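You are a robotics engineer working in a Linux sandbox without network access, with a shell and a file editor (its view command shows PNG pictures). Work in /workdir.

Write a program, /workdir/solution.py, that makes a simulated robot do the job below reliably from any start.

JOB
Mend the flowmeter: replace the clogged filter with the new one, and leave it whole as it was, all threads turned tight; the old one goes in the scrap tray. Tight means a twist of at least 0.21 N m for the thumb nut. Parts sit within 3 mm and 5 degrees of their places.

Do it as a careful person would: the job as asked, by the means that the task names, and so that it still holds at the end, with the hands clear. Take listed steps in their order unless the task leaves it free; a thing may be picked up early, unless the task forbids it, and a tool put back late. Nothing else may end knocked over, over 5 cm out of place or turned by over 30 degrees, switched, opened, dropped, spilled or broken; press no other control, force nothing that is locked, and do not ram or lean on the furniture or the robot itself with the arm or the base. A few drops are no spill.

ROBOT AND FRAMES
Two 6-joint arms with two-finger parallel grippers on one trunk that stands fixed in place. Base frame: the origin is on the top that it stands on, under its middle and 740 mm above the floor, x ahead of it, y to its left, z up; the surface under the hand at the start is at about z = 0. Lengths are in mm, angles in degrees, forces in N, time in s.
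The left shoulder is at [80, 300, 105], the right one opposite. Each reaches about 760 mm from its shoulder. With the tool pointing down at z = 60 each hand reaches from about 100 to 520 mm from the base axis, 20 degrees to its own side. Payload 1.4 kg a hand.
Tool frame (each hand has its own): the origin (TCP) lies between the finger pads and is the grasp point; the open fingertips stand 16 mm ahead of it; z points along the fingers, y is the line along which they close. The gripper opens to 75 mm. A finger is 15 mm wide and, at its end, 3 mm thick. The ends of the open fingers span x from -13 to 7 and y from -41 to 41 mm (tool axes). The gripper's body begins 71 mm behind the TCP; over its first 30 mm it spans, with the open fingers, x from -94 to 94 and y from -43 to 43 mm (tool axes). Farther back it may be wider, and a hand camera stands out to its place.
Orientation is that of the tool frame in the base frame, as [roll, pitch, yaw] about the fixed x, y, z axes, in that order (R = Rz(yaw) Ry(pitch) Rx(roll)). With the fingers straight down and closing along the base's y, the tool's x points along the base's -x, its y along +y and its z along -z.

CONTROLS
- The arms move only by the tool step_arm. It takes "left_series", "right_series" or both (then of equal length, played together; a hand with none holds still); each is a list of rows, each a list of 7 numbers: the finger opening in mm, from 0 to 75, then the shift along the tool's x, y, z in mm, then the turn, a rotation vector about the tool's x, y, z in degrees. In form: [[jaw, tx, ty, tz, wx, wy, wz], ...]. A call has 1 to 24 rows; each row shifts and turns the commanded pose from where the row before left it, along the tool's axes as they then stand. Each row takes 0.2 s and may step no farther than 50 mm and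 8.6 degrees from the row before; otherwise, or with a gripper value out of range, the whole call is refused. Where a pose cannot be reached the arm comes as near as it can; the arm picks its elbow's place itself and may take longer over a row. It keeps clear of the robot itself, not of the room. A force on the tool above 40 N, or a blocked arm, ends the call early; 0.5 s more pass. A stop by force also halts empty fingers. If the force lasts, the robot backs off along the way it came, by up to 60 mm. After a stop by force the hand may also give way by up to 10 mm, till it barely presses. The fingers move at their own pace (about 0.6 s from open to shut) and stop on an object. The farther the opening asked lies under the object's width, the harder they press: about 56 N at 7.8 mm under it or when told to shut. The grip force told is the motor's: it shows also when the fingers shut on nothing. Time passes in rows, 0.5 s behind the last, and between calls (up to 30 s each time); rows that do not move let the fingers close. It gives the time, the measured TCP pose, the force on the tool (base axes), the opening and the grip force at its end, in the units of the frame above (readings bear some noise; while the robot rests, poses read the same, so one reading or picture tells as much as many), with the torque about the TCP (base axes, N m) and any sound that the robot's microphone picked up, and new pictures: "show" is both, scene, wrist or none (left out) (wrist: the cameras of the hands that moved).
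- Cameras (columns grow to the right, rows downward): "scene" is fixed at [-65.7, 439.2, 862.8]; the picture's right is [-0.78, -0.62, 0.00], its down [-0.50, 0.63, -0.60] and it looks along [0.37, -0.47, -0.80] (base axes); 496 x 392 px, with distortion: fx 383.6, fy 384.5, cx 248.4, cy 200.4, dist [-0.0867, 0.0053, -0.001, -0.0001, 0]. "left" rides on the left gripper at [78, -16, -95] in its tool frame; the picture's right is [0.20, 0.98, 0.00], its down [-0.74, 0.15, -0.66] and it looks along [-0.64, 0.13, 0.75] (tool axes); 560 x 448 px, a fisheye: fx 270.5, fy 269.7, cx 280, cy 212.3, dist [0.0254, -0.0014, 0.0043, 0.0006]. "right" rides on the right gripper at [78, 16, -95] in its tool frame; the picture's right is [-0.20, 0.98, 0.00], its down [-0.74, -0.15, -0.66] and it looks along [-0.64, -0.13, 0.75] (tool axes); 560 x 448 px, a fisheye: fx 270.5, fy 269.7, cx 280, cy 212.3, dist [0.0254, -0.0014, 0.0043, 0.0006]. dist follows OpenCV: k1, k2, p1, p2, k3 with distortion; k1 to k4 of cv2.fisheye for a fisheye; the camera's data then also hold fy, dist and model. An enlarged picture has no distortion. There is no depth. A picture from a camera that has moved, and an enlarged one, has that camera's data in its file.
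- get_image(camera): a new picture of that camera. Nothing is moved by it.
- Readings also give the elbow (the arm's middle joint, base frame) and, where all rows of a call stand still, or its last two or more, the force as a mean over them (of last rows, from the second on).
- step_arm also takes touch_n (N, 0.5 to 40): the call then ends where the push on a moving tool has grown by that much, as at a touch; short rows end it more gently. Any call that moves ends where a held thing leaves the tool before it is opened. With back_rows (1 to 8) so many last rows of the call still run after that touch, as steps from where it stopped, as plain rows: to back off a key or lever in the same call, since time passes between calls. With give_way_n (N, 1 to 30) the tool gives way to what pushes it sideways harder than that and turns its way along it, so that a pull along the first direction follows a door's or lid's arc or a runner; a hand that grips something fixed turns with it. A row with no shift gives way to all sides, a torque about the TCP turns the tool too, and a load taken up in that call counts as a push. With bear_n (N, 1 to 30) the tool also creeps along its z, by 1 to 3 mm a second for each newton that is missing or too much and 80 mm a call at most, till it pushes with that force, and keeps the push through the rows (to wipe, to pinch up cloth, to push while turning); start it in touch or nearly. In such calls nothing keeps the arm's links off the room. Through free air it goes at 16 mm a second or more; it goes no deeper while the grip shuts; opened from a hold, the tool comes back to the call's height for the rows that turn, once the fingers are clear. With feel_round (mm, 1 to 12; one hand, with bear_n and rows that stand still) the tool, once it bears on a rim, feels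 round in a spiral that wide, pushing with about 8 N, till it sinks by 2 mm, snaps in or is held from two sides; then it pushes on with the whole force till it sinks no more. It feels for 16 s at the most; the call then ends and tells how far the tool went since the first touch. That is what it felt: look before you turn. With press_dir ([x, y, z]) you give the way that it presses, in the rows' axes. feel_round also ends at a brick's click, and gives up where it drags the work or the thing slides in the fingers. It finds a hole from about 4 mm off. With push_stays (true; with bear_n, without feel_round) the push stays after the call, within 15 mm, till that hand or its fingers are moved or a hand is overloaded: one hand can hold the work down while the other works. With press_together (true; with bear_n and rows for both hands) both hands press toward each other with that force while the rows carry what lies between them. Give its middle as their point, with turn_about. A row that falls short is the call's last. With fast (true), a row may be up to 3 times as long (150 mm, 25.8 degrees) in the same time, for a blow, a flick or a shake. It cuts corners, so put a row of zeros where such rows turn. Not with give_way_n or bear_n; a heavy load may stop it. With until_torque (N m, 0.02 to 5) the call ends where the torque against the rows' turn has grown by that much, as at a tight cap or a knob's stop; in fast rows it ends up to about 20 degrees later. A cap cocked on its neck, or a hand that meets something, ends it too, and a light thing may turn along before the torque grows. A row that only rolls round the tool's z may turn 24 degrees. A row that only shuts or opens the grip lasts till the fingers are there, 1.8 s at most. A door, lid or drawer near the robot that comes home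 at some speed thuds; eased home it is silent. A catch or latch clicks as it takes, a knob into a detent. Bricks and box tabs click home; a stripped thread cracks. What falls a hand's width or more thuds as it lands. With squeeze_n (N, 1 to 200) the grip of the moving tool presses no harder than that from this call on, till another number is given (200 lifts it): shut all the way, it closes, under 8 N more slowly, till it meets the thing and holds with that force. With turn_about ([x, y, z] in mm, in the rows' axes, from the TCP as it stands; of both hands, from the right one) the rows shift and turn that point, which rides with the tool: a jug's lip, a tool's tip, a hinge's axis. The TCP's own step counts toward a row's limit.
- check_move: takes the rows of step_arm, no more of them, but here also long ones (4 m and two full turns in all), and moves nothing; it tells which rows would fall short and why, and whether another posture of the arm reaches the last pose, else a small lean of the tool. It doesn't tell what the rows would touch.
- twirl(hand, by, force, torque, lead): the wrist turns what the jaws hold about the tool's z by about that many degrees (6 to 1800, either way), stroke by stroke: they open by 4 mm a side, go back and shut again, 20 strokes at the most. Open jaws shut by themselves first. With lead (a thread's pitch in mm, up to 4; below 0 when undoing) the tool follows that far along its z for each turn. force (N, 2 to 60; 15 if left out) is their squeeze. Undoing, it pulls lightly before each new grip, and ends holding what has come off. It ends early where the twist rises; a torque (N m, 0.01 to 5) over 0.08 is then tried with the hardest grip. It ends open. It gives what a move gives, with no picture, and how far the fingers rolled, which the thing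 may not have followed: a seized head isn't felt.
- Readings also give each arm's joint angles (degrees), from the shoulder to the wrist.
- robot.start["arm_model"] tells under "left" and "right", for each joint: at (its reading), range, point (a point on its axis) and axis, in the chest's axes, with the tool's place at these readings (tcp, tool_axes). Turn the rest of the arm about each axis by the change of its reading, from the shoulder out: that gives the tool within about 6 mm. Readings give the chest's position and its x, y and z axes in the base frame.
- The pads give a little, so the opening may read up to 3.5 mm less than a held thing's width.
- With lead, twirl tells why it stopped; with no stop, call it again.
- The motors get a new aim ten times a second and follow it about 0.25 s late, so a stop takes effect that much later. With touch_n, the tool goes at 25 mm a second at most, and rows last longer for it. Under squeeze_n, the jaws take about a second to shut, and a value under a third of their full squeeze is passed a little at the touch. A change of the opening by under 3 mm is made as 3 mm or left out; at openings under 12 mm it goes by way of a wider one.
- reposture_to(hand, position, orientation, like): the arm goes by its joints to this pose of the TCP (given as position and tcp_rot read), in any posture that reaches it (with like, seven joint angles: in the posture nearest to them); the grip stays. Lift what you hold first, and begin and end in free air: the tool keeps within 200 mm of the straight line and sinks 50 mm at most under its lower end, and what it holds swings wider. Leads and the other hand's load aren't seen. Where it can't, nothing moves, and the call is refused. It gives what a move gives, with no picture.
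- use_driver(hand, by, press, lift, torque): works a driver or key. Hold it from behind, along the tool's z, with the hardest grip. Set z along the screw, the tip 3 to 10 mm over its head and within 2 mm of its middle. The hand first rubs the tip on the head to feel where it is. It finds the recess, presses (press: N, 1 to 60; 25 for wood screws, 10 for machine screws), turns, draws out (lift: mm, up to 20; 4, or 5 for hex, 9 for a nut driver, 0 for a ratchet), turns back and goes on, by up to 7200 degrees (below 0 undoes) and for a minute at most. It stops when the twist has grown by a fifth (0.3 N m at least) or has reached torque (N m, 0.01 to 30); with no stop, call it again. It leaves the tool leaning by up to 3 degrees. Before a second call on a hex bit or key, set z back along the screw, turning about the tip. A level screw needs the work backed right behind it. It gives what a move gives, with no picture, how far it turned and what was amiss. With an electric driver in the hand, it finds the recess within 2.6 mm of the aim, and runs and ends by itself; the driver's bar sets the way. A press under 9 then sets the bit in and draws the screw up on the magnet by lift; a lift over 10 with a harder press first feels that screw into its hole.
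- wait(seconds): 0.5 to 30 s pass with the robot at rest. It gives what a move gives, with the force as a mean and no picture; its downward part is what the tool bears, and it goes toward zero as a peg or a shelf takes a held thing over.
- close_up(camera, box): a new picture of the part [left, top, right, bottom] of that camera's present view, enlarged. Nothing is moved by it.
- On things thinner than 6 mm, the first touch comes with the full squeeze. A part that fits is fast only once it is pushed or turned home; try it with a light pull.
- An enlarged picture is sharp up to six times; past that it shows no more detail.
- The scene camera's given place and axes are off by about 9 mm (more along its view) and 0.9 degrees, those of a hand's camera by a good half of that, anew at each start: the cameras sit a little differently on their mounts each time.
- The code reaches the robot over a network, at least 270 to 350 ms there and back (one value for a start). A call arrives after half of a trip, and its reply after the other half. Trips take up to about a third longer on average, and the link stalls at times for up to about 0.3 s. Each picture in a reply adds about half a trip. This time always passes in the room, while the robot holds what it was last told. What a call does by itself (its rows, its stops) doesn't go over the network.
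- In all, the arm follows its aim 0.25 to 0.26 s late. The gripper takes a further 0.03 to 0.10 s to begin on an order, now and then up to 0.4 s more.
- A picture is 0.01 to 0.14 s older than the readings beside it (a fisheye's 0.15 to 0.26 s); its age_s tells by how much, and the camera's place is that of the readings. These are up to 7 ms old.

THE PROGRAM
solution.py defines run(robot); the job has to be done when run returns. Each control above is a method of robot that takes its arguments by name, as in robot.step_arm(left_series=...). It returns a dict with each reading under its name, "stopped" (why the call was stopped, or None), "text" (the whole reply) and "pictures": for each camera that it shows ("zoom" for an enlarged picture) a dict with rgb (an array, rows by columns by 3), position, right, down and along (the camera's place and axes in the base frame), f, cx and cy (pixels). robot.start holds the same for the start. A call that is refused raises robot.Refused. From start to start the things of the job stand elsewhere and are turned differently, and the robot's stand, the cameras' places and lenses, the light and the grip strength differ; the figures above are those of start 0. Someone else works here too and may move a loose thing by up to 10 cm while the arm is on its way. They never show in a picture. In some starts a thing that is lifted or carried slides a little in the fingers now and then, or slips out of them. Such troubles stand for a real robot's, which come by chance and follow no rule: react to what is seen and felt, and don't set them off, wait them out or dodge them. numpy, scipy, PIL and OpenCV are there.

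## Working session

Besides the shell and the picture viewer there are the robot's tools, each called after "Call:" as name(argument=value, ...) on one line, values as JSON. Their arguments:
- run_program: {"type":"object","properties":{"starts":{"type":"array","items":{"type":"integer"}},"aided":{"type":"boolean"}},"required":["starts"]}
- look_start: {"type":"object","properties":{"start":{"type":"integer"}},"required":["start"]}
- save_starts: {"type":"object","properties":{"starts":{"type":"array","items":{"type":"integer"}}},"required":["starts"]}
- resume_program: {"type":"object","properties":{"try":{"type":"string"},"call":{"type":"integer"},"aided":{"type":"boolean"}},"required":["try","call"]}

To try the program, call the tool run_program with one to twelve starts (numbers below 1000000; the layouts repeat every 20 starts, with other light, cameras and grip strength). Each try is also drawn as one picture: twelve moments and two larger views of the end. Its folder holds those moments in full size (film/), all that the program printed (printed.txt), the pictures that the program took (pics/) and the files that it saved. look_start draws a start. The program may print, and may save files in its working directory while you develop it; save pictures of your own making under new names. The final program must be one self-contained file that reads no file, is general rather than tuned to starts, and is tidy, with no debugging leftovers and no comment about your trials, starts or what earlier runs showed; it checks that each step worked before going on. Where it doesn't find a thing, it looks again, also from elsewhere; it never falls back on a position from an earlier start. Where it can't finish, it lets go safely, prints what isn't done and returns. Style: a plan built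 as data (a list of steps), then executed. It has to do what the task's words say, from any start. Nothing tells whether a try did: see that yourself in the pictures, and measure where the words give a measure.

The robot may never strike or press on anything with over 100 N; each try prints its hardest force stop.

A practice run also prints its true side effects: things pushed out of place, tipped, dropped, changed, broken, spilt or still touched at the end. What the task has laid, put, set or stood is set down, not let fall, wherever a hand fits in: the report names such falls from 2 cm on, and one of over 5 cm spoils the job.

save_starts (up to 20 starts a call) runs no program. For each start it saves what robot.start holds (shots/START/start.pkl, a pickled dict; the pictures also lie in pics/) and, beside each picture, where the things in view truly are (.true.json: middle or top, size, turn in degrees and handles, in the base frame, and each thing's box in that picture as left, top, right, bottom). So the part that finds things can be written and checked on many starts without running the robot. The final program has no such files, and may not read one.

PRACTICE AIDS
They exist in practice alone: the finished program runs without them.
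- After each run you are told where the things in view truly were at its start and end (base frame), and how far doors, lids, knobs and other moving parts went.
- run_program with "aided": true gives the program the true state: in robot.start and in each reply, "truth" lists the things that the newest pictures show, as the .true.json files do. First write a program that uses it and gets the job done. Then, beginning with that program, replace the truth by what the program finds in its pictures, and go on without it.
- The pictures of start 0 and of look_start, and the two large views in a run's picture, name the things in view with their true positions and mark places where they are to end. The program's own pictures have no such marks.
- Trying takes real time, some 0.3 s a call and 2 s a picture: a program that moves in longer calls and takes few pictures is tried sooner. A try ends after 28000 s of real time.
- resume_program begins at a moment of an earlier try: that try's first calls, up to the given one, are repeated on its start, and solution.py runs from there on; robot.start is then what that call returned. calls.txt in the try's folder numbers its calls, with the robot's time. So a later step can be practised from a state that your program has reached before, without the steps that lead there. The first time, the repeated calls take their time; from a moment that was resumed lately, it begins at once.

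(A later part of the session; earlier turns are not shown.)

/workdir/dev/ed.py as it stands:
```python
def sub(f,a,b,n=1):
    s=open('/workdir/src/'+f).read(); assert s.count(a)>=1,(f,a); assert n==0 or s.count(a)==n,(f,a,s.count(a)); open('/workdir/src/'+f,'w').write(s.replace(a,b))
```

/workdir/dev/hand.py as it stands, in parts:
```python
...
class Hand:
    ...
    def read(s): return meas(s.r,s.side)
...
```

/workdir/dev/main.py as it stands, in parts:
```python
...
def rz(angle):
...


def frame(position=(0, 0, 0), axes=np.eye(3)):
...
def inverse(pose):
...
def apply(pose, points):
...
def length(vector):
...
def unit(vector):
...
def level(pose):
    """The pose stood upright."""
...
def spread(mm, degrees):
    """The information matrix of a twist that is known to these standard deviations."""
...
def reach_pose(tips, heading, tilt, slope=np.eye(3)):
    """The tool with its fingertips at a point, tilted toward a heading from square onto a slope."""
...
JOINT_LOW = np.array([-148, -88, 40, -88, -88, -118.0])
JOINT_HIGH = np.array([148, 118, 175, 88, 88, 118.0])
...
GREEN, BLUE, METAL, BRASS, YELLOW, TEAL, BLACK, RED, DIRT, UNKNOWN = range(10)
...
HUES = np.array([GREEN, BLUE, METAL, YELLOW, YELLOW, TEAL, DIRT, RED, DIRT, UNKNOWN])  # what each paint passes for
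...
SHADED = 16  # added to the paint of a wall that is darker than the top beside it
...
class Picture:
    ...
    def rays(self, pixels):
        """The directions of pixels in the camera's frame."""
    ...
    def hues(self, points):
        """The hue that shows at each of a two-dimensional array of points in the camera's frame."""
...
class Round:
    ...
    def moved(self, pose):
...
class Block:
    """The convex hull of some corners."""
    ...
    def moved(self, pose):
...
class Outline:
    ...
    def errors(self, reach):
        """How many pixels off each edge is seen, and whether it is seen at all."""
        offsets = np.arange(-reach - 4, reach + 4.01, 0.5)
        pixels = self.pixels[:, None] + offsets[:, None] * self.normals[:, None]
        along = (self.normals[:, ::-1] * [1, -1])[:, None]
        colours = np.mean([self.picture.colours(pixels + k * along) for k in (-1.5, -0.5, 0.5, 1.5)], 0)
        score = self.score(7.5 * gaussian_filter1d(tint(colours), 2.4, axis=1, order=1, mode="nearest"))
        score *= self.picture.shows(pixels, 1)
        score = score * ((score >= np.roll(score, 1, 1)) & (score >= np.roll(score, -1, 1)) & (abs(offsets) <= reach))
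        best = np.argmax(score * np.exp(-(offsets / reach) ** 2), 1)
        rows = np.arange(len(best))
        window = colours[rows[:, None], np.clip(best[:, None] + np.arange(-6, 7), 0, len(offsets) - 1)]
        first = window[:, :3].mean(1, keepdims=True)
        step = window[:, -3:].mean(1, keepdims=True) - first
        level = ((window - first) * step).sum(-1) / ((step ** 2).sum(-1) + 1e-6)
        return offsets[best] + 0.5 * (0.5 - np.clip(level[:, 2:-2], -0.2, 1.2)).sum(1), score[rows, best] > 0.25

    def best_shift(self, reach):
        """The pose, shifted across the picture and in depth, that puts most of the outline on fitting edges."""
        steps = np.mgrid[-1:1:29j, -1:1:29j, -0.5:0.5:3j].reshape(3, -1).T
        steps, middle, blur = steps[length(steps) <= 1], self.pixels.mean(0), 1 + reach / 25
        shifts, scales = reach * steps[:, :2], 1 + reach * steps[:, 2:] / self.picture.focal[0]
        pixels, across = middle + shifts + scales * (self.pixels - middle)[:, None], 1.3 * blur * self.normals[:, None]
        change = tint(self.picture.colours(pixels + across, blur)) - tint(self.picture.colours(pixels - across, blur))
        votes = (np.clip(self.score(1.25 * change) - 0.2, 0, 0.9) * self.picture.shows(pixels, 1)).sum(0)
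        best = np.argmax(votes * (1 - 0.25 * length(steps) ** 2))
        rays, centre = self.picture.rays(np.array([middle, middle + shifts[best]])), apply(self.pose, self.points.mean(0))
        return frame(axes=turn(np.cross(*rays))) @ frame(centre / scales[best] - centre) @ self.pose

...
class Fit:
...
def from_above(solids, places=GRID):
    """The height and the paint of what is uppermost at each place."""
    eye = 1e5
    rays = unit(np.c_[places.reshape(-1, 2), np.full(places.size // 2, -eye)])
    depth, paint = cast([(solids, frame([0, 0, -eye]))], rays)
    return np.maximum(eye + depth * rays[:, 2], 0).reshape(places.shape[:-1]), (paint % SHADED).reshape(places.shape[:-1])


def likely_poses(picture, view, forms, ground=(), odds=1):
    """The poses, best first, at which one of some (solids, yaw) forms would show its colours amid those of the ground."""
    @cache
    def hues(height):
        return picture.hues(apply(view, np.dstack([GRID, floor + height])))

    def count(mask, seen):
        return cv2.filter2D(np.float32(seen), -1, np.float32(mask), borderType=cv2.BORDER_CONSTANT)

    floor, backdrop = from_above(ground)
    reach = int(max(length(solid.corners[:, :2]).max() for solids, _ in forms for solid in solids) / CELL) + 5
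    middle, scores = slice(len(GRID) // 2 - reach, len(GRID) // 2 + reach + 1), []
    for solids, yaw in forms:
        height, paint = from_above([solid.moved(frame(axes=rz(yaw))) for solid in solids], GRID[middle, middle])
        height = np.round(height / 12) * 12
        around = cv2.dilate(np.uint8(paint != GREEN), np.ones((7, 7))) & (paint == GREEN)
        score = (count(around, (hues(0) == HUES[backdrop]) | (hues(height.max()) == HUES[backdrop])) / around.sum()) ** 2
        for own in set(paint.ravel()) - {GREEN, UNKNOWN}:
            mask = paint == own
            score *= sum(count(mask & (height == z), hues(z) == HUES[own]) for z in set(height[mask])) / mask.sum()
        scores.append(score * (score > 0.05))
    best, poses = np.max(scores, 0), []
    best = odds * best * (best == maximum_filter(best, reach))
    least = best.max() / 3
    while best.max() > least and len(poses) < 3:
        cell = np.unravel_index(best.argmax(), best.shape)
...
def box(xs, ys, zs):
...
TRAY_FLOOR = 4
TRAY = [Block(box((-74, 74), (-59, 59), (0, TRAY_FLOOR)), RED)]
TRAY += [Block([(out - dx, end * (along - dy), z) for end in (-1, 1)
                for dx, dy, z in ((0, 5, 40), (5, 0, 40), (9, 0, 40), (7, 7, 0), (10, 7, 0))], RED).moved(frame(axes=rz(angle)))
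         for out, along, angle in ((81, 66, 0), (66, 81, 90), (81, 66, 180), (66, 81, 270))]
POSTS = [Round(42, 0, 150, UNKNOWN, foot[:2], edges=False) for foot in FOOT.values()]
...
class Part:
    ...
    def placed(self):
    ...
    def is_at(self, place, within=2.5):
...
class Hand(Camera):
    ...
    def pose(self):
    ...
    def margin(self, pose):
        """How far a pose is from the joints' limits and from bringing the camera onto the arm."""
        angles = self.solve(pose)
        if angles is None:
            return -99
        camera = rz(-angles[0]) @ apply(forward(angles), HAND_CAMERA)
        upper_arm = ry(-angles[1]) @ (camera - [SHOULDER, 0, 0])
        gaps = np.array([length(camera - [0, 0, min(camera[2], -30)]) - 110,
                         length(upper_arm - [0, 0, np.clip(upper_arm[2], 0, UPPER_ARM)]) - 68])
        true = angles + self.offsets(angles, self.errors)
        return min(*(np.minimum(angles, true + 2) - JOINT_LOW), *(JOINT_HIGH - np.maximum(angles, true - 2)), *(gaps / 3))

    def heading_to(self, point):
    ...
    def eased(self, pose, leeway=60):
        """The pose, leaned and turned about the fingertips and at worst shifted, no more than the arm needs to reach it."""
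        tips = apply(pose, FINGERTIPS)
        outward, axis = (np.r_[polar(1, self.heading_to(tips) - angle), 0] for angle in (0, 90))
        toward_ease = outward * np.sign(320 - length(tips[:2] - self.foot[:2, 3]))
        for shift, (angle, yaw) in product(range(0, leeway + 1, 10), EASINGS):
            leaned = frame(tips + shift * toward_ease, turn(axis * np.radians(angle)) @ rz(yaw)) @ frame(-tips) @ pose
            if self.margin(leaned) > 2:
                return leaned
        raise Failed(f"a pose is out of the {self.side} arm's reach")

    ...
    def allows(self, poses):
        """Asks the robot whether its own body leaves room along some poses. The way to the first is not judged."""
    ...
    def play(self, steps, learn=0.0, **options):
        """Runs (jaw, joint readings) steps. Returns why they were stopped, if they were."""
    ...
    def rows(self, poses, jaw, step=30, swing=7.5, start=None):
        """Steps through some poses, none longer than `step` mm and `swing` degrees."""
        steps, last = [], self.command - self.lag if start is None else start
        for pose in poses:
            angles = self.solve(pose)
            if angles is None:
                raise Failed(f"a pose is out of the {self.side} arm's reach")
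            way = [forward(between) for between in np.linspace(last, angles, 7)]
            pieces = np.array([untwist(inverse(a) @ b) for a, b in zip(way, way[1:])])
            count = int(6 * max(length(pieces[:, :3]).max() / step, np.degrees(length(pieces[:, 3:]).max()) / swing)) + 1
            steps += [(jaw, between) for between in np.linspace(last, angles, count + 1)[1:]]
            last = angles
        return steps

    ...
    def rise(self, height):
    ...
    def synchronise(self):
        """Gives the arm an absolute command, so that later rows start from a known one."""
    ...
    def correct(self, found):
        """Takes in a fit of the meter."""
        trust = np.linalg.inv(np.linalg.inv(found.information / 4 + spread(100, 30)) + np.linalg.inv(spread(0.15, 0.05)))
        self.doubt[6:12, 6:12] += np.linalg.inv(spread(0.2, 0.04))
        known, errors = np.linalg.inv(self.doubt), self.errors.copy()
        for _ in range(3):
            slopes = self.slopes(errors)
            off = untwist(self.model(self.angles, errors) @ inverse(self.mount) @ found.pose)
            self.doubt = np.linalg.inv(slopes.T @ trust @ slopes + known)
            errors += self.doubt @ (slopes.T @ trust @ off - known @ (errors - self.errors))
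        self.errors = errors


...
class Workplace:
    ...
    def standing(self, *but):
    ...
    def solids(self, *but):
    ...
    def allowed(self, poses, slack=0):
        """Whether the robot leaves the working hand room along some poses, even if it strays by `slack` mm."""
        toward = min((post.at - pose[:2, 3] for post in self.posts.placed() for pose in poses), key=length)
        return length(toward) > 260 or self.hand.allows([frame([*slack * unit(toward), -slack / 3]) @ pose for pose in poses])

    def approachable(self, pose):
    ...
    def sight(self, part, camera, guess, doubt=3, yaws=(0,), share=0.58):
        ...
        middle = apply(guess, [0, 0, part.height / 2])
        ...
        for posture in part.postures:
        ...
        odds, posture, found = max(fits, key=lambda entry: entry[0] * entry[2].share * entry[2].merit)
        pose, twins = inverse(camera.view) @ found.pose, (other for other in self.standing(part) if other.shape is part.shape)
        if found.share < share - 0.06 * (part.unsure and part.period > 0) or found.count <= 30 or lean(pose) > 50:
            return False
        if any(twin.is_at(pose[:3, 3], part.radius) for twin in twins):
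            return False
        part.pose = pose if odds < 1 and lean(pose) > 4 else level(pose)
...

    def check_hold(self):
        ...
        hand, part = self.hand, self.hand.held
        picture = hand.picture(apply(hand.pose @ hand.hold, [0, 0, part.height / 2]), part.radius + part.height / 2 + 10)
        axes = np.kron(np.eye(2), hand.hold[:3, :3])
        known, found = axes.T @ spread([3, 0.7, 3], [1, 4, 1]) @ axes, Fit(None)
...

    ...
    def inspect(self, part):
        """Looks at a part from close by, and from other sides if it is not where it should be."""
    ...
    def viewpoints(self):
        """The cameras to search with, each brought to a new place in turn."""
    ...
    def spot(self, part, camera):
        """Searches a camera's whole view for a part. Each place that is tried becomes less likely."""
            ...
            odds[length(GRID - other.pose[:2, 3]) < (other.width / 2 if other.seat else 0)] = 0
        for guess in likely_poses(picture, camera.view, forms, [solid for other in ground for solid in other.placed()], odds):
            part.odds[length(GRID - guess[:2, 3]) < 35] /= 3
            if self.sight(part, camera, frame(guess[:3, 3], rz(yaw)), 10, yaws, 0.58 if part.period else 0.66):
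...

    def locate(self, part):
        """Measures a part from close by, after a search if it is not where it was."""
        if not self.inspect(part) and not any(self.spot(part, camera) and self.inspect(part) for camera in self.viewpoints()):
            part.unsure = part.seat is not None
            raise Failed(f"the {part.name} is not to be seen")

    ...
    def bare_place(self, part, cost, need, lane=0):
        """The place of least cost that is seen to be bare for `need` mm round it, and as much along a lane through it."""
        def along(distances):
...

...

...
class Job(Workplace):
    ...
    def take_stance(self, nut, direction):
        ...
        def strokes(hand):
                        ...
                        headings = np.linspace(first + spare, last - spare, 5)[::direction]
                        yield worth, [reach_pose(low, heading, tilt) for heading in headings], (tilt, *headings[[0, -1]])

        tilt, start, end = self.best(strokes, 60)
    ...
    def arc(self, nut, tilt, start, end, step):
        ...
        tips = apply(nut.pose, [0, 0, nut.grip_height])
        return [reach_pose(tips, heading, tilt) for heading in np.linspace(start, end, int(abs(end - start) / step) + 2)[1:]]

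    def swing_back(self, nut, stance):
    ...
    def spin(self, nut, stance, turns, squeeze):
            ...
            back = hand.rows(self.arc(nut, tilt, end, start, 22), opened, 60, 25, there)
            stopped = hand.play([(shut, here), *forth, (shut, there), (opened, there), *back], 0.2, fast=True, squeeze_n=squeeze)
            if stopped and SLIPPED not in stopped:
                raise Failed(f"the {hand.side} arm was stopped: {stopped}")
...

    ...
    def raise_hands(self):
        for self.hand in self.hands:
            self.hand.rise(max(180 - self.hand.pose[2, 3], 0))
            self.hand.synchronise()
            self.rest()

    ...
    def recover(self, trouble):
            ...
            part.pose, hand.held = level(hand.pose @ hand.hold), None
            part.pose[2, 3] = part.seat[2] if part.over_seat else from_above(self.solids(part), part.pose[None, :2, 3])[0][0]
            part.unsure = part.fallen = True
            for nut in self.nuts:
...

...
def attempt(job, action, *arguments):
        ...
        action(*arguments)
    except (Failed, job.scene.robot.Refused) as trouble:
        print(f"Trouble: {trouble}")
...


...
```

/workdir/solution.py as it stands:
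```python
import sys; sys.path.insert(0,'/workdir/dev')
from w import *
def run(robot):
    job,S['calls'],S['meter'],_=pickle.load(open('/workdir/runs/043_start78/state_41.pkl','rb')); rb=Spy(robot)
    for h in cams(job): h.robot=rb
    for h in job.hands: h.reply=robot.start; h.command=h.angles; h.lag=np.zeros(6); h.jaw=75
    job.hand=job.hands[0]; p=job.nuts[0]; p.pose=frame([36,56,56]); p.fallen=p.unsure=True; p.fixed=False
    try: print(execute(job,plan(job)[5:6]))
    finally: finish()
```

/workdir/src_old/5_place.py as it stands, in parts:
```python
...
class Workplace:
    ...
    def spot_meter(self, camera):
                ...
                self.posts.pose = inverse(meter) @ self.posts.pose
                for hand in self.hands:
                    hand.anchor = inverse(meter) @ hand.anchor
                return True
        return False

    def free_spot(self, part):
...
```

```bash
cd /workdir && cp -r src src_045 && cd dev && python3 - <<'E'
from ed import sub
import glob,os
def s(a,b):
    fs=[os.path.basename(f) for f in glob.glob('/workdir/src/*.py') if a in open(f).read()]; assert len(fs)==1,(a,fs); sub(fs[0],a,b)
s('''        rays, centre = self.picture.rays(np.array([middle, middle + shifts[best]])), apply(self.pose, self.points.mean(0))
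''','''        rays = self.picture.rays(np.array([middle, middle + shifts[best]]))
        centre = apply(self.pose, self.points.mean(0))
''')
s('''    eye = 1e5
''','''    eye, shape = 1e5, places.shape[:-1]
''')
s('''    return np.maximum(eye + depth * rays[:, 2], 0).reshape(places.shape[:-1]), (paint % SHADED).reshape(places.shape[:-1])
''','''    return np.maximum(eye + depth * rays[:, 2], 0).reshape(shape), (paint % SHADED).reshape(shape)
''')
s('''at which one of some (solids, yaw) forms would show its colours amid those of the ground."""''','''at which one of some (solids, yaw) forms shows its colours amid the ground's."""''')
s('''        score = (count(around, (hues(0) == HUES[backdrop]) | (hues(height.max()) == HUES[backdrop])) / around.sum()) ** 2
''','''        bare = (hues(0) == HUES[backdrop]) | (hues(height.max()) == HUES[backdrop])
        score = (count(around, bare) / around.sum()) ** 2
''')
s('''TRAY = [Block(box((-74, 74), (-59, 59), (0, TRAY_FLOOR)), RED)]
TRAY += [Block([(out - dx, end * (along - dy), z) for end in (-1, 1)
                for dx, dy, z in ((0, 5, 40), (5, 0, 40), (9, 0, 40), (7, 7, 0), (10, 7, 0))], RED).moved(frame(axes=rz(angle)))
''','''TRAY_WALL = ((0, 5, 40), (5, 0, 40), (9, 0, 40), (7, 7, 0), (10, 7, 0))  # one end, from the corner of the rim
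TRAY = [Block(box((-74, 74), (-59, 59), (0, TRAY_FLOOR)), RED)]
TRAY += [Block([(out - dx, end * (along - dy), z) for end in (-1, 1) for dx, dy, z in TRAY_WALL], RED)
         .moved(frame(axes=rz(angle)))
''')
s('''        return min(*(np.minimum(angles, true + 2) - JOINT_LOW), *(JOINT_HIGH - np.maximum(angles, true - 2)), *(gaps / 3))
''','''        lowest, highest = np.minimum(angles, true + 2), np.maximum(angles, true - 2)
        return min(*(lowest - JOINT_LOW), *(JOINT_HIGH - highest), *(gaps / 3))
''')
s('''"""The pose, leaned and turned about the fingertips and at worst shifted, no more than the arm needs to reach it."""''','''"""The pose, leaned and turned about the fingertips and at worst shifted, just so that the arm reaches it."""''')
s('''            count = int(6 * max(length(pieces[:, :3]).max() / step, np.degrees(length(pieces[:, 3:]).max()) / swing)) + 1
''','''            shift, angle = length(pieces[:, :3]).max(), np.degrees(length(pieces[:, 3:]).max())
            count = int(6 * max(shift / step, angle / swing)) + 1
''')
s('''        trust = np.linalg.inv(np.linalg.inv(found.information / 4 + spread(100, 30)) + np.linalg.inv(spread(0.15, 0.05)))
''','''        noise = np.linalg.inv(found.information / 4 + spread(100, 30)) + np.linalg.inv(spread(0.15, 0.05))
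        trust = np.linalg.inv(noise)
''')
s('''        return length(toward) > 260 or self.hand.allows([frame([*slack * unit(toward), -slack / 3]) @ pose for pose in poses])
''','''        stray = frame([*slack * unit(toward), -slack / 3])
        return length(toward) > 260 or self.hand.allows([stray @ pose for pose in poses])
''')
s('''        pose, twins = inverse(camera.view) @ found.pose, (other for other in self.standing(part) if other.shape is part.shape)
''','''        pose = inverse(camera.view) @ found.pose
''')
s('''        if any(twin.is_at(pose[:3, 3], part.radius) for twin in twins):
''','''        if any(other.shape is part.shape and other.is_at(pose[:3, 3], part.radius) for other in self.standing(part)):
''')
s('''        picture = hand.picture(apply(hand.pose @ hand.hold, [0, 0, part.height / 2]), part.radius + part.height / 2 + 10)
''','''        middle = apply(hand.pose @ hand.hold, [0, 0, part.height / 2])
        picture = hand.picture(middle, part.radius + part.height / 2 + 10)
''')
s('''        for guess in likely_poses(picture, camera.view, forms, [solid for other in ground for solid in other.placed()], odds):
''','''        floor = [solid for other in ground for solid in other.placed()]
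        for guess in likely_poses(picture, camera.view, forms, floor, odds):
''')
s('''        if not self.inspect(part) and not any(self.spot(part, camera) and self.inspect(part) for camera in self.viewpoints()):
''','''        searches = (self.spot(part, camera) and self.inspect(part) for camera in self.viewpoints())
        if not self.inspect(part) and not any(searches):
''')
s('''"""The place of least cost that is seen to be bare for `need` mm round it, and as much along a lane through it."""''','''"""The place of least cost that is seen to be bare for `need` mm round it and round a lane through it."""''')
s('''                        yield worth, [reach_pose(low, heading, tilt) for heading in headings], (tilt, *headings[[0, -1]])
''','''                        poses = [reach_pose(low, heading, tilt) for heading in headings]
                        yield worth, poses, (tilt, *headings[[0, -1]])
''')
s('''        return [reach_pose(tips, heading, tilt) for heading in np.linspace(start, end, int(abs(end - start) / step) + 2)[1:]]
''','''        headings = np.linspace(start, end, int(abs(end - start) / step) + 2)[1:]
        return [reach_pose(tips, heading, tilt) for heading in headings]
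''')
s('''            stopped = hand.play([(shut, here), *forth, (shut, there), (opened, there), *back], 0.2, fast=True, squeeze_n=squeeze)
''','''            stroke = [(shut, here), *forth, (shut, there), (opened, there), *back]
            stopped = hand.play(stroke, 0.2, fast=True, squeeze_n=squeeze)
''')
s('''            part.pose[2, 3] = part.seat[2] if part.over_seat else from_above(self.solids(part), part.pose[None, :2, 3])[0][0]
''','''            below, _ = from_above(self.solids(part), part.pose[None, :2, 3])
            part.pose[2, 3] = part.seat[2] if part.over_seat else below[0]
''')
s('''        level = ((window - first) * step).sum(-1)''','''        ramp = ((window - first) * step).sum(-1)''')
s('''np.clip(level[:, 2:-2], -0.2, 1.2)''','''np.clip(ramp[:, 2:-2], -0.2, 1.2)''')
s('''        for self.hand in self.hands:
            self.hand.rise(max(180 - self.hand.pose[2, 3], 0))
            self.hand.synchronise()
''','''        for hand in self.hands:
            self.hand = hand
            hand.rise(max(180 - hand.pose[2, 3], 0))
            hand.synchronise()
''')
s('''    except (Failed, job.scene.robot.Refused) as trouble:''','''    except (Failed, job.hand.robot.Refused, ValueError) as trouble:''')
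E
cd .. && cat > dev/build.py <<'E'
import glob
open('/workdir/dev/main.py','w').write('\n\n\n'.join(open(f).read().strip('\n') for f in sorted(glob.glob('/workdir/src/[0-9]*.py')))+'\n')
E
python3 dev/build.py && awk 'length>120' dev/main.py; grep -n -B3 "^# ------" dev/main.py | grep -v "^--$" | cut -c1-90 | head -60; grep -n " $" dev/main.py | head; python3 - <<'E'
import ast,re
src=open('/workdir/dev/main.py').read(); t=ast.parse(src)
names=[n.name for n in ast.walk(t) if isinstance(n,(ast.FunctionDef,ast.ClassDef))]+[x.id for n in t.body if isinstance(n,ast.Assign) for tg in n.targets for x in ast.walk(tg) if isinstance(x,ast.Name)]+[a.asname or a.name for n in t.body if isinstance(n,(ast.Import,ast.ImportFrom)) for a in n.names]
print('used once:',[n for n in names if len(re.findall(r'\b'+n+r'\b',src))<2]); print(len(src.split('\n')),'lines')
print([l.strip() for l in src.split('\n') if '#' in l and not l.startswith('# ---')])
E
```

```text
30-    """The held part has left the fingers."""
31-
32-
33:# ---------------------------------------------------------------- geometry
127-    return frame(np.asarray(tips, float) - axes @ FINGERTIPS, axes)
128-
129-
130:# ---------------------------------------------------------------- the arms' build
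168-    return np.array([swing, shoulder, elbow, pitch - shoulder - elbow, yaw, roll])
169-
170-
171:# ---------------------------------------------------------------- pictures and solids
342-    return depth, paint
343-
344-
345:# ---------------------------------------------------------------- fitting outlines
475-    return best_fit(picture, solids, guesses, others, spread(4, [4, 4, 6]), 6)
476-
477-
478:# ---------------------------------------------------------------- searching the table
552-        return Picture(self.robot.close_up(camera=self.name, box=[int(v) for v in corn
553-
554-
555:# ---------------------------------------------------------------- shapes of things
695-    return np.min([points[..., 2]] + [solid.distance(points) for solid in solids], 0).
696-
697-
698:# ---------------------------------------------------------------- one arm
955-        self.errors = errors
956-
957-
958:# ---------------------------------------------------------------- the workplace
1304-        return frame(TABLE[cell], rz(bearing(across[cell])))
1305-
1306-
1307:# ---------------------------------------------------------------- the job
1694-        self.let_go(hand.held)
1695-
1696-
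1697:# ---------------------------------------------------------------- the plan
used once: ['__post_init__']
1749 lines
['HUES = np.array([GREEN, BLUE, METAL, YELLOW, YELLOW, TEAL, DIRT, RED, DIRT, UNKNOWN])  # what each paint passes for', 'SHADED = 16  # added to the paint of a wall that is darker than the top beside it', 'share: float = 0.0  # of the outline that lies on edges of the picture', '# Cross-sections of a finger from tip to root, with y counted from the face of its pad.', 'TRAY_WALL = ((0, 5, 40), (5, 0, 40), (9, 0, 40), (7, 7, 0), (10, 7, 0))  # one end, from the corner of the rim', 'UPRIGHT, LYING, INVERTED = 0, 90, 180  # a lying part has its foot toward x', 'shape: list  # its solids when it stands upright', 'fixed: bool = False  # it sits fast in its place in the meter', 'period: float = 0  # of its symmetry, if it is not round', 'seat: tuple = None  # where it comes to rest when it is let down into the meter', 'bay: np.ndarray = None  # the pose in which it waits while the meter is open', 'entry: float = 0  # the height over its seat from which it is guided', 'waist: float = 0  # the height of the fingertips that grip it standing', 'face: tuple = None  # two radii, and the posture in which its top is plain between them', 'unsure: bool = False  # it may have tumbled, or lean on something', 'fallen: bool = False  # it has not been set down where it is', 'odds: np.ndarray = None  # of each place on the table, while it is being searched for', 'SLIPPED = "left the tool"  # how the robot words a stop for a slip', "self.mount = self.mount @ self.reading  # the tool in the camera's frame", 'self.lag = np.zeros(6)  # of the joints behind their command', 'self.held, self.hold, self.origin = None, None, None  # a part, its pose in the tool, and where it was taken',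 'self.snags = []  # poses in which it was stopped', '# -- motion', '# -- its camera', "SWINGS = np.arange(-120, 121, 5)  # headings of the tool, from the line between the arm's foot and the work", 'TIPPING_TILTS, TIPPING_SWING = (45, -36), 80  # as near to a quarter turn as the table lets the gripper come', 'HEADROOM = 15  # kept to all things on the way', 'CRUISE = 90  # kept to the table on long ways, since loose things may have been moved', 'self.hand = self.hands[0]  # the one at work', '# -- moving about', '# -- measuring', '# -- searching', 'NUDGES = [(0, 0, 0), (0, 0, 0), (0.8, 0.8, 1.5), (-0.8, -0.8, -1.5)]  # x, y, yaw', "TIGHT = 0.32  # N m beyond the arm's own friction, with a reserve over the 0.21 N m asked for", 'BACKLASH = 8  # of each stroke, lost in the soft joints', '# -- carrying', '# -- threads', '# -- beginning and end']
```

```bash
cd /workdir && cp dev/main.py solution.py && cp dev/main.py dev/sol_046_standalone.py && cp -r src src_046 && python3 -c "import solution" && timeout 500 python3 dev/mock.py '[7,12]' 2 | cut -c1-220
```

```text
7 t734 rt45 L L R nozzle@[155. -50.] R htener@[360. 205.] R p tray->[ 258. -291.] R filter->[203. 170.] R htener->[339. 295.] L nozzle->[117.  25.] L L  nut 2->[237. -35.] L R {'stroke': (45, 5, 'spin')}
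12 t733 rt54 L L L nozzle@[325. 480.] L htener@[365.  45.] L p tray->[157. -15.] L filter->[128. 201.] filter@[295. -40.] R L htener->[275.  37.] L nozzle->[394. 469.] L L  nut 2->[232. 276.] L L {'self': (-11, 11, 'insp
```

Call:
run_program(starts=[212,213,214,215,216,217,218,219,220,221,222,223])

```text
start 212: the program ran to its end; ended at 1712 s after 946 calls; force stops 0; side effects: none; picture: runs/046_start212/film.png
truly, at the start (base frame, mm): new filter middle [203.0, 227.0, 14.0], turned 29.0 degrees; flow straightener middle [360.0, 250.0, 91.0], turned -90.0 degrees; inlet nozzle middle [377.0, 250.0, 93.0], turned -90.0 degrees; thumb nut middle [428.0, 250.0, 70.0], turned -90.0 degrees; thumb nut middle [326.0, 309.0, 70.0], turned -90.0 degrees; thumb nut middle [326.0, 191.0, 70.0], turned -90.0 degrees; scrap top [223.0, 60.0, 4.0], turned -91.0 degrees; leaflet middle [625.0, 300.0, 133.0], turned -84.0 degrees; notebook middle [640.0, -280.0, 7.0], turned -104.0 degrees; scrap tray middle [223.0, 60.0, 20.0], turned -91.0 degrees; calculator middle [690.0, -90.0, 10.0], turned -84.0 degrees
truly, at the end (base frame, mm): inlet nozzle middle [376.0, 250.0, 93.0], turned -90.0 degrees; thumb nut middle [428.0, 250.0, 70.0], turned 105.0 degrees; thumb nut middle [326.0, 309.0, 70.0], turned 79.0 degrees; thumb nut middle [326.0, 191.0, 70.0], turned -105.0 degrees; clogged filter middle [219.0, 61.0, 18.0], turned -141.0 degrees; scrap top [223.0, 60.0, 4.0], turned -91.0 degrees
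Trouble: the thumb nut 3 slipped from the fingers
The flowmeter is mended.

start 213: the program ran to its end; ended at 1935 s after 1009 calls; force stops 0; side effects: none; picture: runs/046_start213/film.png
truly, at the start (base frame, mm): new filter middle [229.0, 167.0, 14.0], turned 123.0 degrees; flow straightener middle [360.0, 0.0, 91.0], turned -90.0 degrees; inlet nozzle middle [377.0, 0.0, 93.0], turned -90.0 degrees; thumb nut middle [428.0, 0.0, 70.0], turned -90.0 degrees; thumb nut middle [326.0, 59.0, 70.0], turned -90.0 degrees; thumb nut middle [326.0, -59.0, 70.0], turned -90.0 degrees; scrap top [398.0, -270.0, 4.0], turned -94.0 degrees; scrap tray middle [398.0, -270.0, 20.0], turned -94.0 degrees; calculator middle [690.0, -340.0, 10.0], turned -84.0 degrees; carton middle [680.0, 470.0, 40.0], turned -85.0 degrees; leaflet middle [667.0, 78.0, 133.0], turned -88.0 degrees; notebook middle [640.0, -530.0, 7.0], turned -104.0 degrees
truly, at the end (base frame, mm): flow straightener middle [359.0, 0.0, 91.0], turned -91.0 degrees; inlet nozzle middle [377.0, 1.0, 93.0], turned -90.0 degrees; thumb nut middle [428.0, 0.0, 70.0], turned 112.0 degrees; thumb nut middle [326.0, 59.0, 70.0], turned -173.0 degrees; thumb nut middle [326.0, -59.0, 70.0], turned 41.0 degrees; clogged filter middle [403.0, -275.0, 18.0], turned -132.0 degrees; scrap top [398.0, -270.0, 4.0], turned -94.0 degrees; scrap tray middle [398.0, -270.0, 20.0], turned -94.0 degrees
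The flowmeter is mended.

start 214: the program ran to its end; ended at 1580 s after 940 calls; force stops 0; side effects: none; picture: runs/046_start214/film.png
truly, at the start (base frame, mm): new filter middle [269.0, 446.0, 14.0], turned -163.0 degrees; flow straightener middle [310.0, 250.0, 91.0], turned -90.0 degrees; inlet nozzle middle [327.0, 249.0, 93.0], turned -91.0 degrees; thumb nut middle [378.0, 250.0, 70.0], turned -90.0 degrees; thumb nut middle [276.0, 309.0, 70.0], turned -90.0 degrees; thumb nut middle [276.0, 191.0, 70.0], turned -90.0 degrees; scrap top [330.0, -69.0, 4.0], turned -59.0 degrees; leaflet middle [544.0, 270.0, 133.0], turned -91.0 degrees; notebook middle [590.0, -280.0, 7.0], turned -104.0 degrees; scrap tray middle [330.0, -69.0, 20.0], turned -59.0 degrees; calculator middle [640.0, -90.0, 10.0], turned -84.0 degrees
truly, at the end (base frame, mm): inlet nozzle middle [326.0, 251.0, 93.0], turned -90.0 degrees; thumb nut middle [378.0, 250.0, 70.0], turned 106.0 degrees; thumb nut middle [276.0, 309.0, 70.0], turned -142.0 degrees; thumb nut middle [276.0, 191.0, 70.0], turned 80.0 degrees; clogged filter middle [329.0, -71.0, 18.0], turned -132.0 degrees; scrap top [330.0, -69.0, 4.0], turned -59.0 degrees; leaflet middle [544.0, 270.0, 133.0], turned -91.0 degrees
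The flowmeter is mended.

start 215: the program ran to its end; ended at 1846 s after 1178 calls; force stops 0; side effects: none; picture: runs/046_start215/film.png
truly, at the start (base frame, mm): new filter middle [143.0, 200.0, 14.0], turned 146.0 degrees; flow straightener middle [310.0, 200.0, 91.0], turned -90.0 degrees; inlet nozzle middle [327.0, 200.0, 93.0], turned -90.0 degrees; thumb nut middle [378.0, 200.0, 70.0], turned -90.0 degrees; thumb nut middle [276.0, 259.0, 70.0], turned -90.0 degrees; thumb nut middle [276.0, 141.0, 70.0], turned -90.0 degrees; leaflet middle [626.0, 315.0, 133.0], turned -88.0 degrees; notebook middle [590.0, -330.0, 7.0], turned -104.0 degrees; calculator middle [640.0, -140.0, 10.0], turned -84.0 degrees; scrap tray middle [192.0, -45.0, 20.0], turned -63.0 degrees; carton middle [630.0, 670.0, 40.0], turned -85.0 degrees
truly, at the end (base frame, mm): inlet nozzle middle [326.0, 201.0, 93.0], turned -90.0 degrees; thumb nut middle [378.0, 200.0, 70.0], turned 113.0 degrees; thumb nut middle [276.0, 259.0, 70.0], turned 4.0 degrees; thumb nut middle [276.0, 141.0, 70.0], turned 103.0 degrees
Trouble: the new filter is no longer where it was
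The flowmeter is mended.

start 216: the program ran to its end; ended at 1699 s after 897 calls; force stops 0; side effects: none; picture: runs/046_start216/film.png
truly, at the start (base frame, mm): new filter middle [299.0, 312.0, 14.0], turned -57.0 degrees; flow straightener middle [360.0, 100.0, 91.0], turned -90.0 degrees; inlet nozzle middle [377.0, 100.0, 93.0], turned -90.0 degrees; thumb nut middle [428.0, 100.0, 70.0], turned -90.0 degrees; thumb nut middle [326.0, 159.0, 70.0], turned -90.0 degrees; thumb nut middle [326.0, 41.0, 70.0], turned -90.0 degrees; scrap top [360.0, -210.0, 4.0], turned -88.0 degrees; scrap tray middle [360.0, -210.0, 20.0], turned -88.0 degrees; notebook middle [640.0, -430.0, 7.0], turned -104.0 degrees; leaflet middle [637.0, 97.0, 133.0], turned -82.0 degrees; calculator middle [690.0, -240.0, 10.0], turned -84.0 degrees; carton middle [680.0, 570.0, 40.0], turned -85.0 degrees
truly, at the end (base frame, mm): flow straightener middle [360.0, 100.0, 91.0], turned -91.0 degrees; inlet nozzle middle [377.0, 100.0, 93.0], turned -90.0 degrees; thumb nut middle [428.0, 100.0, 70.0], turned 116.0 degrees; thumb nut middle [326.0, 159.0, 70.0], turned 49.0 degrees; thumb nut middle [326.0, 41.0, 70.0], turned 153.0 degrees; clogged filter middle [361.0, -214.0, 18.0], turned -127.0 degrees; scrap top [360.0, -210.0, 4.0], turned -88.0 degrees; scrap tray middle [360.0, -210.0, 20.0], turned -88.0 degrees
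Trouble: the clogged filter is not in the tray
The flowmeter is mended.

start 217: the program ran to its end; ended at 1856 s after 959 calls; force stops 0; side effects: none; picture: runs/046_start217/film.png
truly, at the start (base frame, mm): new filter middle [161.0, 124.0, 14.0], turned -47.0 degrees; flow straightener middle [360.0, 100.0, 91.0], turned -90.0 degrees; inlet nozzle middle [377.0, 100.0, 93.0], turned -90.0 degrees; thumb nut middle [428.0, 100.0, 70.0], turned -90.0 degrees; thumb nut middle [326.0, 159.0, 70.0], turned -90.0 degrees; thumb nut middle [326.0, 41.0, 70.0], turned -90.0 degrees; scrap top [347.0, -261.0, 4.0], turned -106.0 degrees; scrap tray middle [347.0, -261.0, 20.0], turned -106.0 degrees; notebook middle [640.0, -430.0, 7.0], turned -104.0 degrees; leaflet middle [592.0, 62.0, 133.0], turned -82.0 degrees; calculator middle [690.0, -240.0, 10.0], turned -84.0 degrees; carton middle [680.0, 570.0, 40.0], turned -85.0 degrees
truly, at the end (base frame, mm): flow straightener middle [360.0, 100.0, 91.0], turned -89.0 degrees; inlet nozzle middle [377.0, 101.0, 93.0], turned -90.0 degrees; thumb nut middle [428.0, 100.0, 70.0], turned -47.0 degrees; thumb nut middle [326.0, 159.0, 70.0], turned -125.0 degrees; thumb nut middle [326.0, 41.0, 70.0], turned -142.0 degrees; clogged filter middle [354.0, -265.0, 18.0], turned -139.0 degrees; scrap top [347.0, -261.0, 4.0], turned -106.0 degrees; scrap tray middle [347.0, -261.0, 20.0], turned -106.0 degrees
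The flowmeter is mended.

start 218: the program ran to its end; ended at 1740 s after 960 calls; force stops 0; side effects: none; picture: runs/046_start218/film.png
truly, at the start (base frame, mm): new filter middle [235.0, 279.0, 14.0], turned -5.0 degrees; flow straightener middle [310.0, 100.0, 91.0], turned -90.0 degrees; inlet nozzle middle [327.0, 100.0, 93.0], turned -90.0 degrees; thumb nut middle [378.0, 100.0, 70.0], turned -90.0 degrees; thumb nut middle [276.0, 159.0, 70.0], turned -90.0 degrees; thumb nut middle [276.0, 41.0, 70.0], turned -90.0 degrees; scrap top [305.0, -205.0, 4.0], turned -95.0 degrees; scrap tray middle [305.0, -205.0, 20.0], turned -95.0 degrees; leaflet middle [560.0, 126.0, 133.0], turned -76.0 degrees; notebook middle [590.0, -430.0, 7.0], turned -104.0 degrees; calculator middle [640.0, -240.0, 10.0], turned -84.0 degrees; carton middle [630.0, 570.0, 40.0], turned -85.0 degrees
truly, at the end (base frame, mm): flow straightener middle [311.0, 100.0, 91.0], turned -89.0 degrees; inlet nozzle middle [327.0, 100.0, 93.0], turned -90.0 degrees; thumb nut middle [378.0, 100.0, 70.0], turned -19.0 degrees; thumb nut middle [276.0, 159.0, 70.0], turned 58.0 degrees; thumb nut middle [276.0, 41.0, 70.0], turned 162.0 degrees; clogged filter middle [304.0, -205.0, 18.0], turned -125.0 degrees; scrap top [305.0, -205.0, 4.0], turned -95.0 degrees; scrap tray middle [305.0, -205.0, 20.0], turned -95.0 degrees
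The flowmeter is mended.

start 219: the program ran to its end; ended at 1556 s after 853 calls; force stops 0; side effects: none; picture: runs/046_start219/film.png
truly, at the start (base frame, mm): new filter middle [286.0, 503.0, 14.0], turned -43.0 degrees; flow straightener middle [360.0, 250.0, 91.0], turned -90.0 degrees; inlet nozzle middle [377.0, 250.0, 93.0], turned -90.0 degrees; thumb nut middle [428.0, 250.0, 70.0], turned -90.0 degrees; thumb nut middle [326.0, 309.0, 70.0], turned -90.0 degrees; thumb nut middle [326.0, 191.0, 70.0], turned -90.0 degrees; scrap top [313.0, 31.0, 4.0], turned -106.0 degrees; leaflet middle [609.0, 302.0, 133.0], turned -81.0 degrees; notebook middle [640.0, -280.0, 7.0], turned -104.0 degrees; scrap tray middle [313.0, 31.0, 20.0], turned -106.0 degrees; calculator middle [690.0, -90.0, 10.0], turned -84.0 degrees
truly, at the end (base frame, mm): flow straightener middle [360.0, 250.0, 91.0], turned -90.0 degrees; inlet nozzle middle [376.0, 249.0, 93.0], turned -90.0 degrees; thumb nut middle [428.0, 250.0, 70.0], turned 92.0 degrees; thumb nut middle [326.0, 309.0, 70.0], turned 78.0 degrees; thumb nut middle [326.0, 191.0, 70.0], turned -179.0 degrees; clogged filter middle [314.0, 30.0, 18.0], turned -127.0 degrees; scrap top [313.0, 31.0, 4.0], turned -106.0 degrees
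The flowmeter is mended.

start 220: the program ran to its end; ended at 1746 s after 963 calls; force stops 0; side effects: none; picture: runs/046_start220/film.png
truly, at the start (base frame, mm): new filter middle [159.0, 197.0, 14.0], turned -121.0 degrees; flow straightener middle [310.0, 50.0, 91.0], turned -90.0 degrees; inlet nozzle middle [327.0, 50.0, 93.0], turned -90.0 degrees; thumb nut middle [378.0, 50.0, 70.0], turned -90.0 degrees; thumb nut middle [276.0, 109.0, 70.0], turned -90.0 degrees; thumb nut middle [276.0, -9.0, 70.0], turned -90.0 degrees; scrap top [337.0, -289.0, 4.0], turned -111.0 degrees; scrap tray middle [337.0, -289.0, 20.0], turned -111.0 degrees; calculator middle [640.0, -290.0, 10.0], turned -84.0 degrees; notebook middle [590.0, -480.0, 7.0], turned -104.0 degrees; carton middle [630.0, 520.0, 40.0], turned -85.0 degrees; leaflet middle [637.0, 52.0, 133.0], turned -91.0 degrees
truly, at the end (base frame, mm): flow straightener middle [311.0, 49.0, 91.0], turned -90.0 degrees; inlet nozzle middle [328.0, 50.0, 93.0], turned -90.0 degrees; thumb nut middle [378.0, 50.0, 70.0], turned 155.0 degrees; thumb nut middle [276.0, 109.0, 70.0], turned -107.0 degrees; thumb nut middle [276.0, -9.0, 70.0], turned -162.0 degrees; clogged filter middle [339.0, -289.0, 18.0], turned -132.0 degrees; scrap top [337.0, -289.0, 4.0], turned -111.0 degrees; scrap tray middle [337.0, -289.0, 20.0], turned -111.0 degrees; notebook middle [590.0, -480.0, 7.0], turned -104.0 degrees
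Trouble: the clogged filter slipped from the fingers
The flowmeter is mended.

start 221: the program ran to its end; ended at 1892 s after 1002 calls; force stops 0; side effects: none; picture: runs/046_start221/film.png
truly, at the start (base frame, mm): new filter middle [253.0, 562.0, 14.0], turned -53.0 degrees; flow straightener middle [360.0, 250.0, 91.0], turned -90.0 degrees; inlet nozzle middle [377.0, 250.0, 93.0], turned -90.0 degrees; thumb nut middle [428.0, 250.0, 70.0], turned -90.0 degrees; thumb nut middle [326.0, 309.0, 70.0], turned -90.0 degrees; thumb nut middle [326.0, 191.0, 70.0], turned -90.0 degrees; scrap top [284.0, 5.0, 4.0], turned -59.0 degrees; leaflet middle [603.0, 262.0, 133.0], turned -92.0 degrees; notebook middle [640.0, -280.0, 7.0], turned -104.0 degrees; scrap tray middle [284.0, 5.0, 20.0], turned -59.0 degrees; calculator middle [690.0, -90.0, 10.0], turned -84.0 degrees
truly, at the end (base frame, mm): inlet nozzle middle [376.0, 250.0, 93.0], turned -90.0 degrees; thumb nut middle [428.0, 250.0, 70.0], turned 93.0 degrees; thumb nut middle [326.0, 309.0, 70.0], turned 81.0 degrees; thumb nut middle [326.0, 191.0, 70.0], turned 67.0 degrees
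Trouble: the clogged filter is not in the tray
The flowmeter is mended.

start 222: the program ran to its end; ended at 322 s after 167 calls; force stops 0; side effects: none; picture: runs/046_start222/film.png
truly, at the start (base frame, mm): new filter middle [211.0, 176.0, 14.0], turned 159.0 degrees; flow straightener middle [360.0, 100.0, 91.0], turned -90.0 degrees; inlet nozzle middle [377.0, 100.0, 93.0], turned -90.0 degrees; thumb nut middle [428.0, 100.0, 70.0], turned -90.0 degrees; thumb nut middle [326.0, 159.0, 70.0], turned -90.0 degrees; thumb nut middle [326.0, 41.0, 70.0], turned -90.0 degrees; scrap top [321.0, -175.0, 4.0], turned -78.0 degrees; scrap tray middle [321.0, -175.0, 20.0], turned -78.0 degrees; leaflet middle [641.0, 191.0, 133.0], turned -87.0 degrees; notebook middle [640.0, -430.0, 7.0], turned -104.0 degrees; calculator middle [690.0, -240.0, 10.0], turned -84.0 degrees; carton middle [680.0, 570.0, 40.0], turned -85.0 degrees
truly, at the end (base frame, mm): new filter middle [211.0, 176.0, 14.0], turned 159.0 degrees; flow straightener middle [360.0, 100.0, 91.0], turned -90.0 degrees; inlet nozzle middle [377.0, 100.0, 93.0], turned -90.0 degrees; thumb nut middle [395.0, 159.0, 64.0], turned -77.0 degrees; thumb nut middle [326.0, 159.0, 70.0], turned -90.0 degrees; thumb nut middle [326.0, 41.0, 70.0], turned -90.0 degrees; scrap tray middle [321.0, -175.0, 20.0], turned -78.0 degrees
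Trouble: neither hand can get there
Trouble: neither hand can get there
Trouble: neither hand can get there
Trouble: neither hand can get there
Trouble: neither hand can get there
Trouble: neither hand can get there
Not done: take off thumb nut 2; take off thumb nut 3; take off the inlet nozzle; take off the flow straightener; put the clogged filter in the scrap tray; fit the new filter; fit the flow straightener; fit the inlet nozzle; screw thumb nut 1 on tight; screw thumb nut 2 on tight; screw thumb nut 3 on tight; take the hand away

start 223: the program ran to its end; ended at 1500 s after 837 calls; force stops 0; side effects: none; picture: runs/046_start223/film.png
truly, at the start (base frame, mm): new filter middle [381.0, 320.0, 14.0], turned 166.0 degrees; flow straightener middle [360.0, 150.0, 91.0], turned -90.0 degrees; inlet nozzle middle [377.0, 150.0, 93.0], turned -90.0 degrees; thumb nut middle [428.0, 150.0, 70.0], turned -90.0 degrees; thumb nut middle [326.0, 209.0, 70.0], turned -90.0 degrees; thumb nut middle [326.0, 91.0, 70.0], turned -90.0 degrees; scrap top [256.0, -110.0, 4.0], turned -128.0 degrees; leaflet middle [615.0, 150.0, 133.0], turned -106.0 degrees; scrap tray middle [256.0, -110.0, 20.0], turned -128.0 degrees; notebook middle [640.0, -380.0, 7.0], turned -104.0 degrees; calculator middle [690.0, -190.0, 10.0], turned -84.0 degrees; carton middle [680.0, 620.0, 40.0], turned -85.0 degrees
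truly, at the end (base frame, mm): flow straightener middle [360.0, 150.0, 91.0], turned -90.0 degrees; inlet nozzle middle [377.0, 150.0, 93.0], turned -90.0 degrees; thumb nut middle [428.0, 150.0, 70.0], turned 46.0 degrees; thumb nut middle [326.0, 209.0, 70.0], turned 167.0 degrees; thumb nut middle [326.0, 91.0, 70.0], turned 122.0 degrees; clogged filter middle [256.0, -110.0, 18.0], turned -128.0 degrees; scrap top [256.0, -110.0, 4.0], turned -128.0 degrees; scrap tray middle [256.0, -110.0, 20.0], turned -128.0 degrees
The flowmeter is mended.
```

```bash
cd /workdir && tail -n 75 runs/046_start222/calls.txt | cut -c1-110 | awk '{printf "%s | ", $0} NR%4==0{print ""}'; ls runs/046_start222/pics | grep png | tail -32 | tr '\n' ' '
```

```text
93 217.9 s wait | 94 218.3 s get_image | 95 218.9 s close_up | 96 220.6 s step_arm | 
97 221.6 s step_arm | 98 222.8 s step_arm | 99 224.9 s step_arm | 100 226.4 s step_arm | 
101 227.7 s step_arm | 102 229.0 s step_arm | 103 230.5 s wait | 104 230.9 s close_up | 
105 232.6 s step_arm | 106 236.3 s step_arm | 107 237.8 s wait | 108 238.2 s get_image | 
109 238.8 s close_up | 110 240.2 s step_arm | 111 241.3 s step_arm | 112 242.4 s step_arm | 
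113 243.6 s step_arm | 114 244.7 s step_arm | 115 246.1 s step_arm | 116 247.4 s step_arm | 
117 248.5 s step_arm | 118 249.8 s step_arm | 119 251.1 s step_arm | 120 252.5 s wait | 
121 252.9 s get_image | 122 253.6 s close_up | 123 256.3 s step_arm | 124 259.9 s step_arm | 
125 261.5 s wait | 126 261.9 s get_image | 127 262.6 s close_up | 128 265.6 s step_arm | 
129 266.7 s reposture_to | 130 268.0 s step_arm | 131 270.6 s step_arm | 132 272.1 s wait | 
133 272.5 s get_image | 134 273.1 s close_up | 135 276.2 s step_arm | 136 277.3 s reposture_to | 
137 278.4 s step_arm | 138 280.1 s step_arm | 139 281.7 s wait | 140 282.1 s get_image | 
141 282.8 s close_up | 142 285.9 s step_arm | 143 287.1 s reposture_to | 144 288.2 s step_arm | 
145 289.9 s step_arm | 146 291.4 s wait | 147 291.8 s get_image | 148 292.4 s close_up | 
149 295.4 s step_arm | 150 296.5 s reposture_to | 151 297.6 s step_arm | 152 299.3 s step_arm | 
153 300.9 s wait | 154 301.3 s get_image | 155 302.0 s close_up | 156 305.1 s step_arm | 
157 306.2 s reposture_to | 158 307.3 s step_arm | 159 309.0 s step_arm | 160 310.6 s wait | 
161 311.0 s get_image | 162 311.7 s close_up | 163 314.9 s step_arm | 164 315.9 s reposture_to | 
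165 317.0 s step_arm | 166 317.5 s check_move | 167 322.2 s step_arm | 026_left.png 030_left.png 035_left.png 039_left.png 043_scene.png 044_zoom.png 047_scene.png 048_zoom.png 055_left.png 056_zoom.png 063_left.png 113_left.png 114_zoom.png 119_left.png 120_zoom.png 130_zoom.png 135_left.png 136_zoom.png 149_left.png 150_zoom.png 155_left.png 156_zoom.png 162_left.png 163_zoom.png 170_left.png 171_zoom.png 178_left.png 179_zoom.png 185_left.png 186_zoom.png 193_left.png 194_zoom.png 
```

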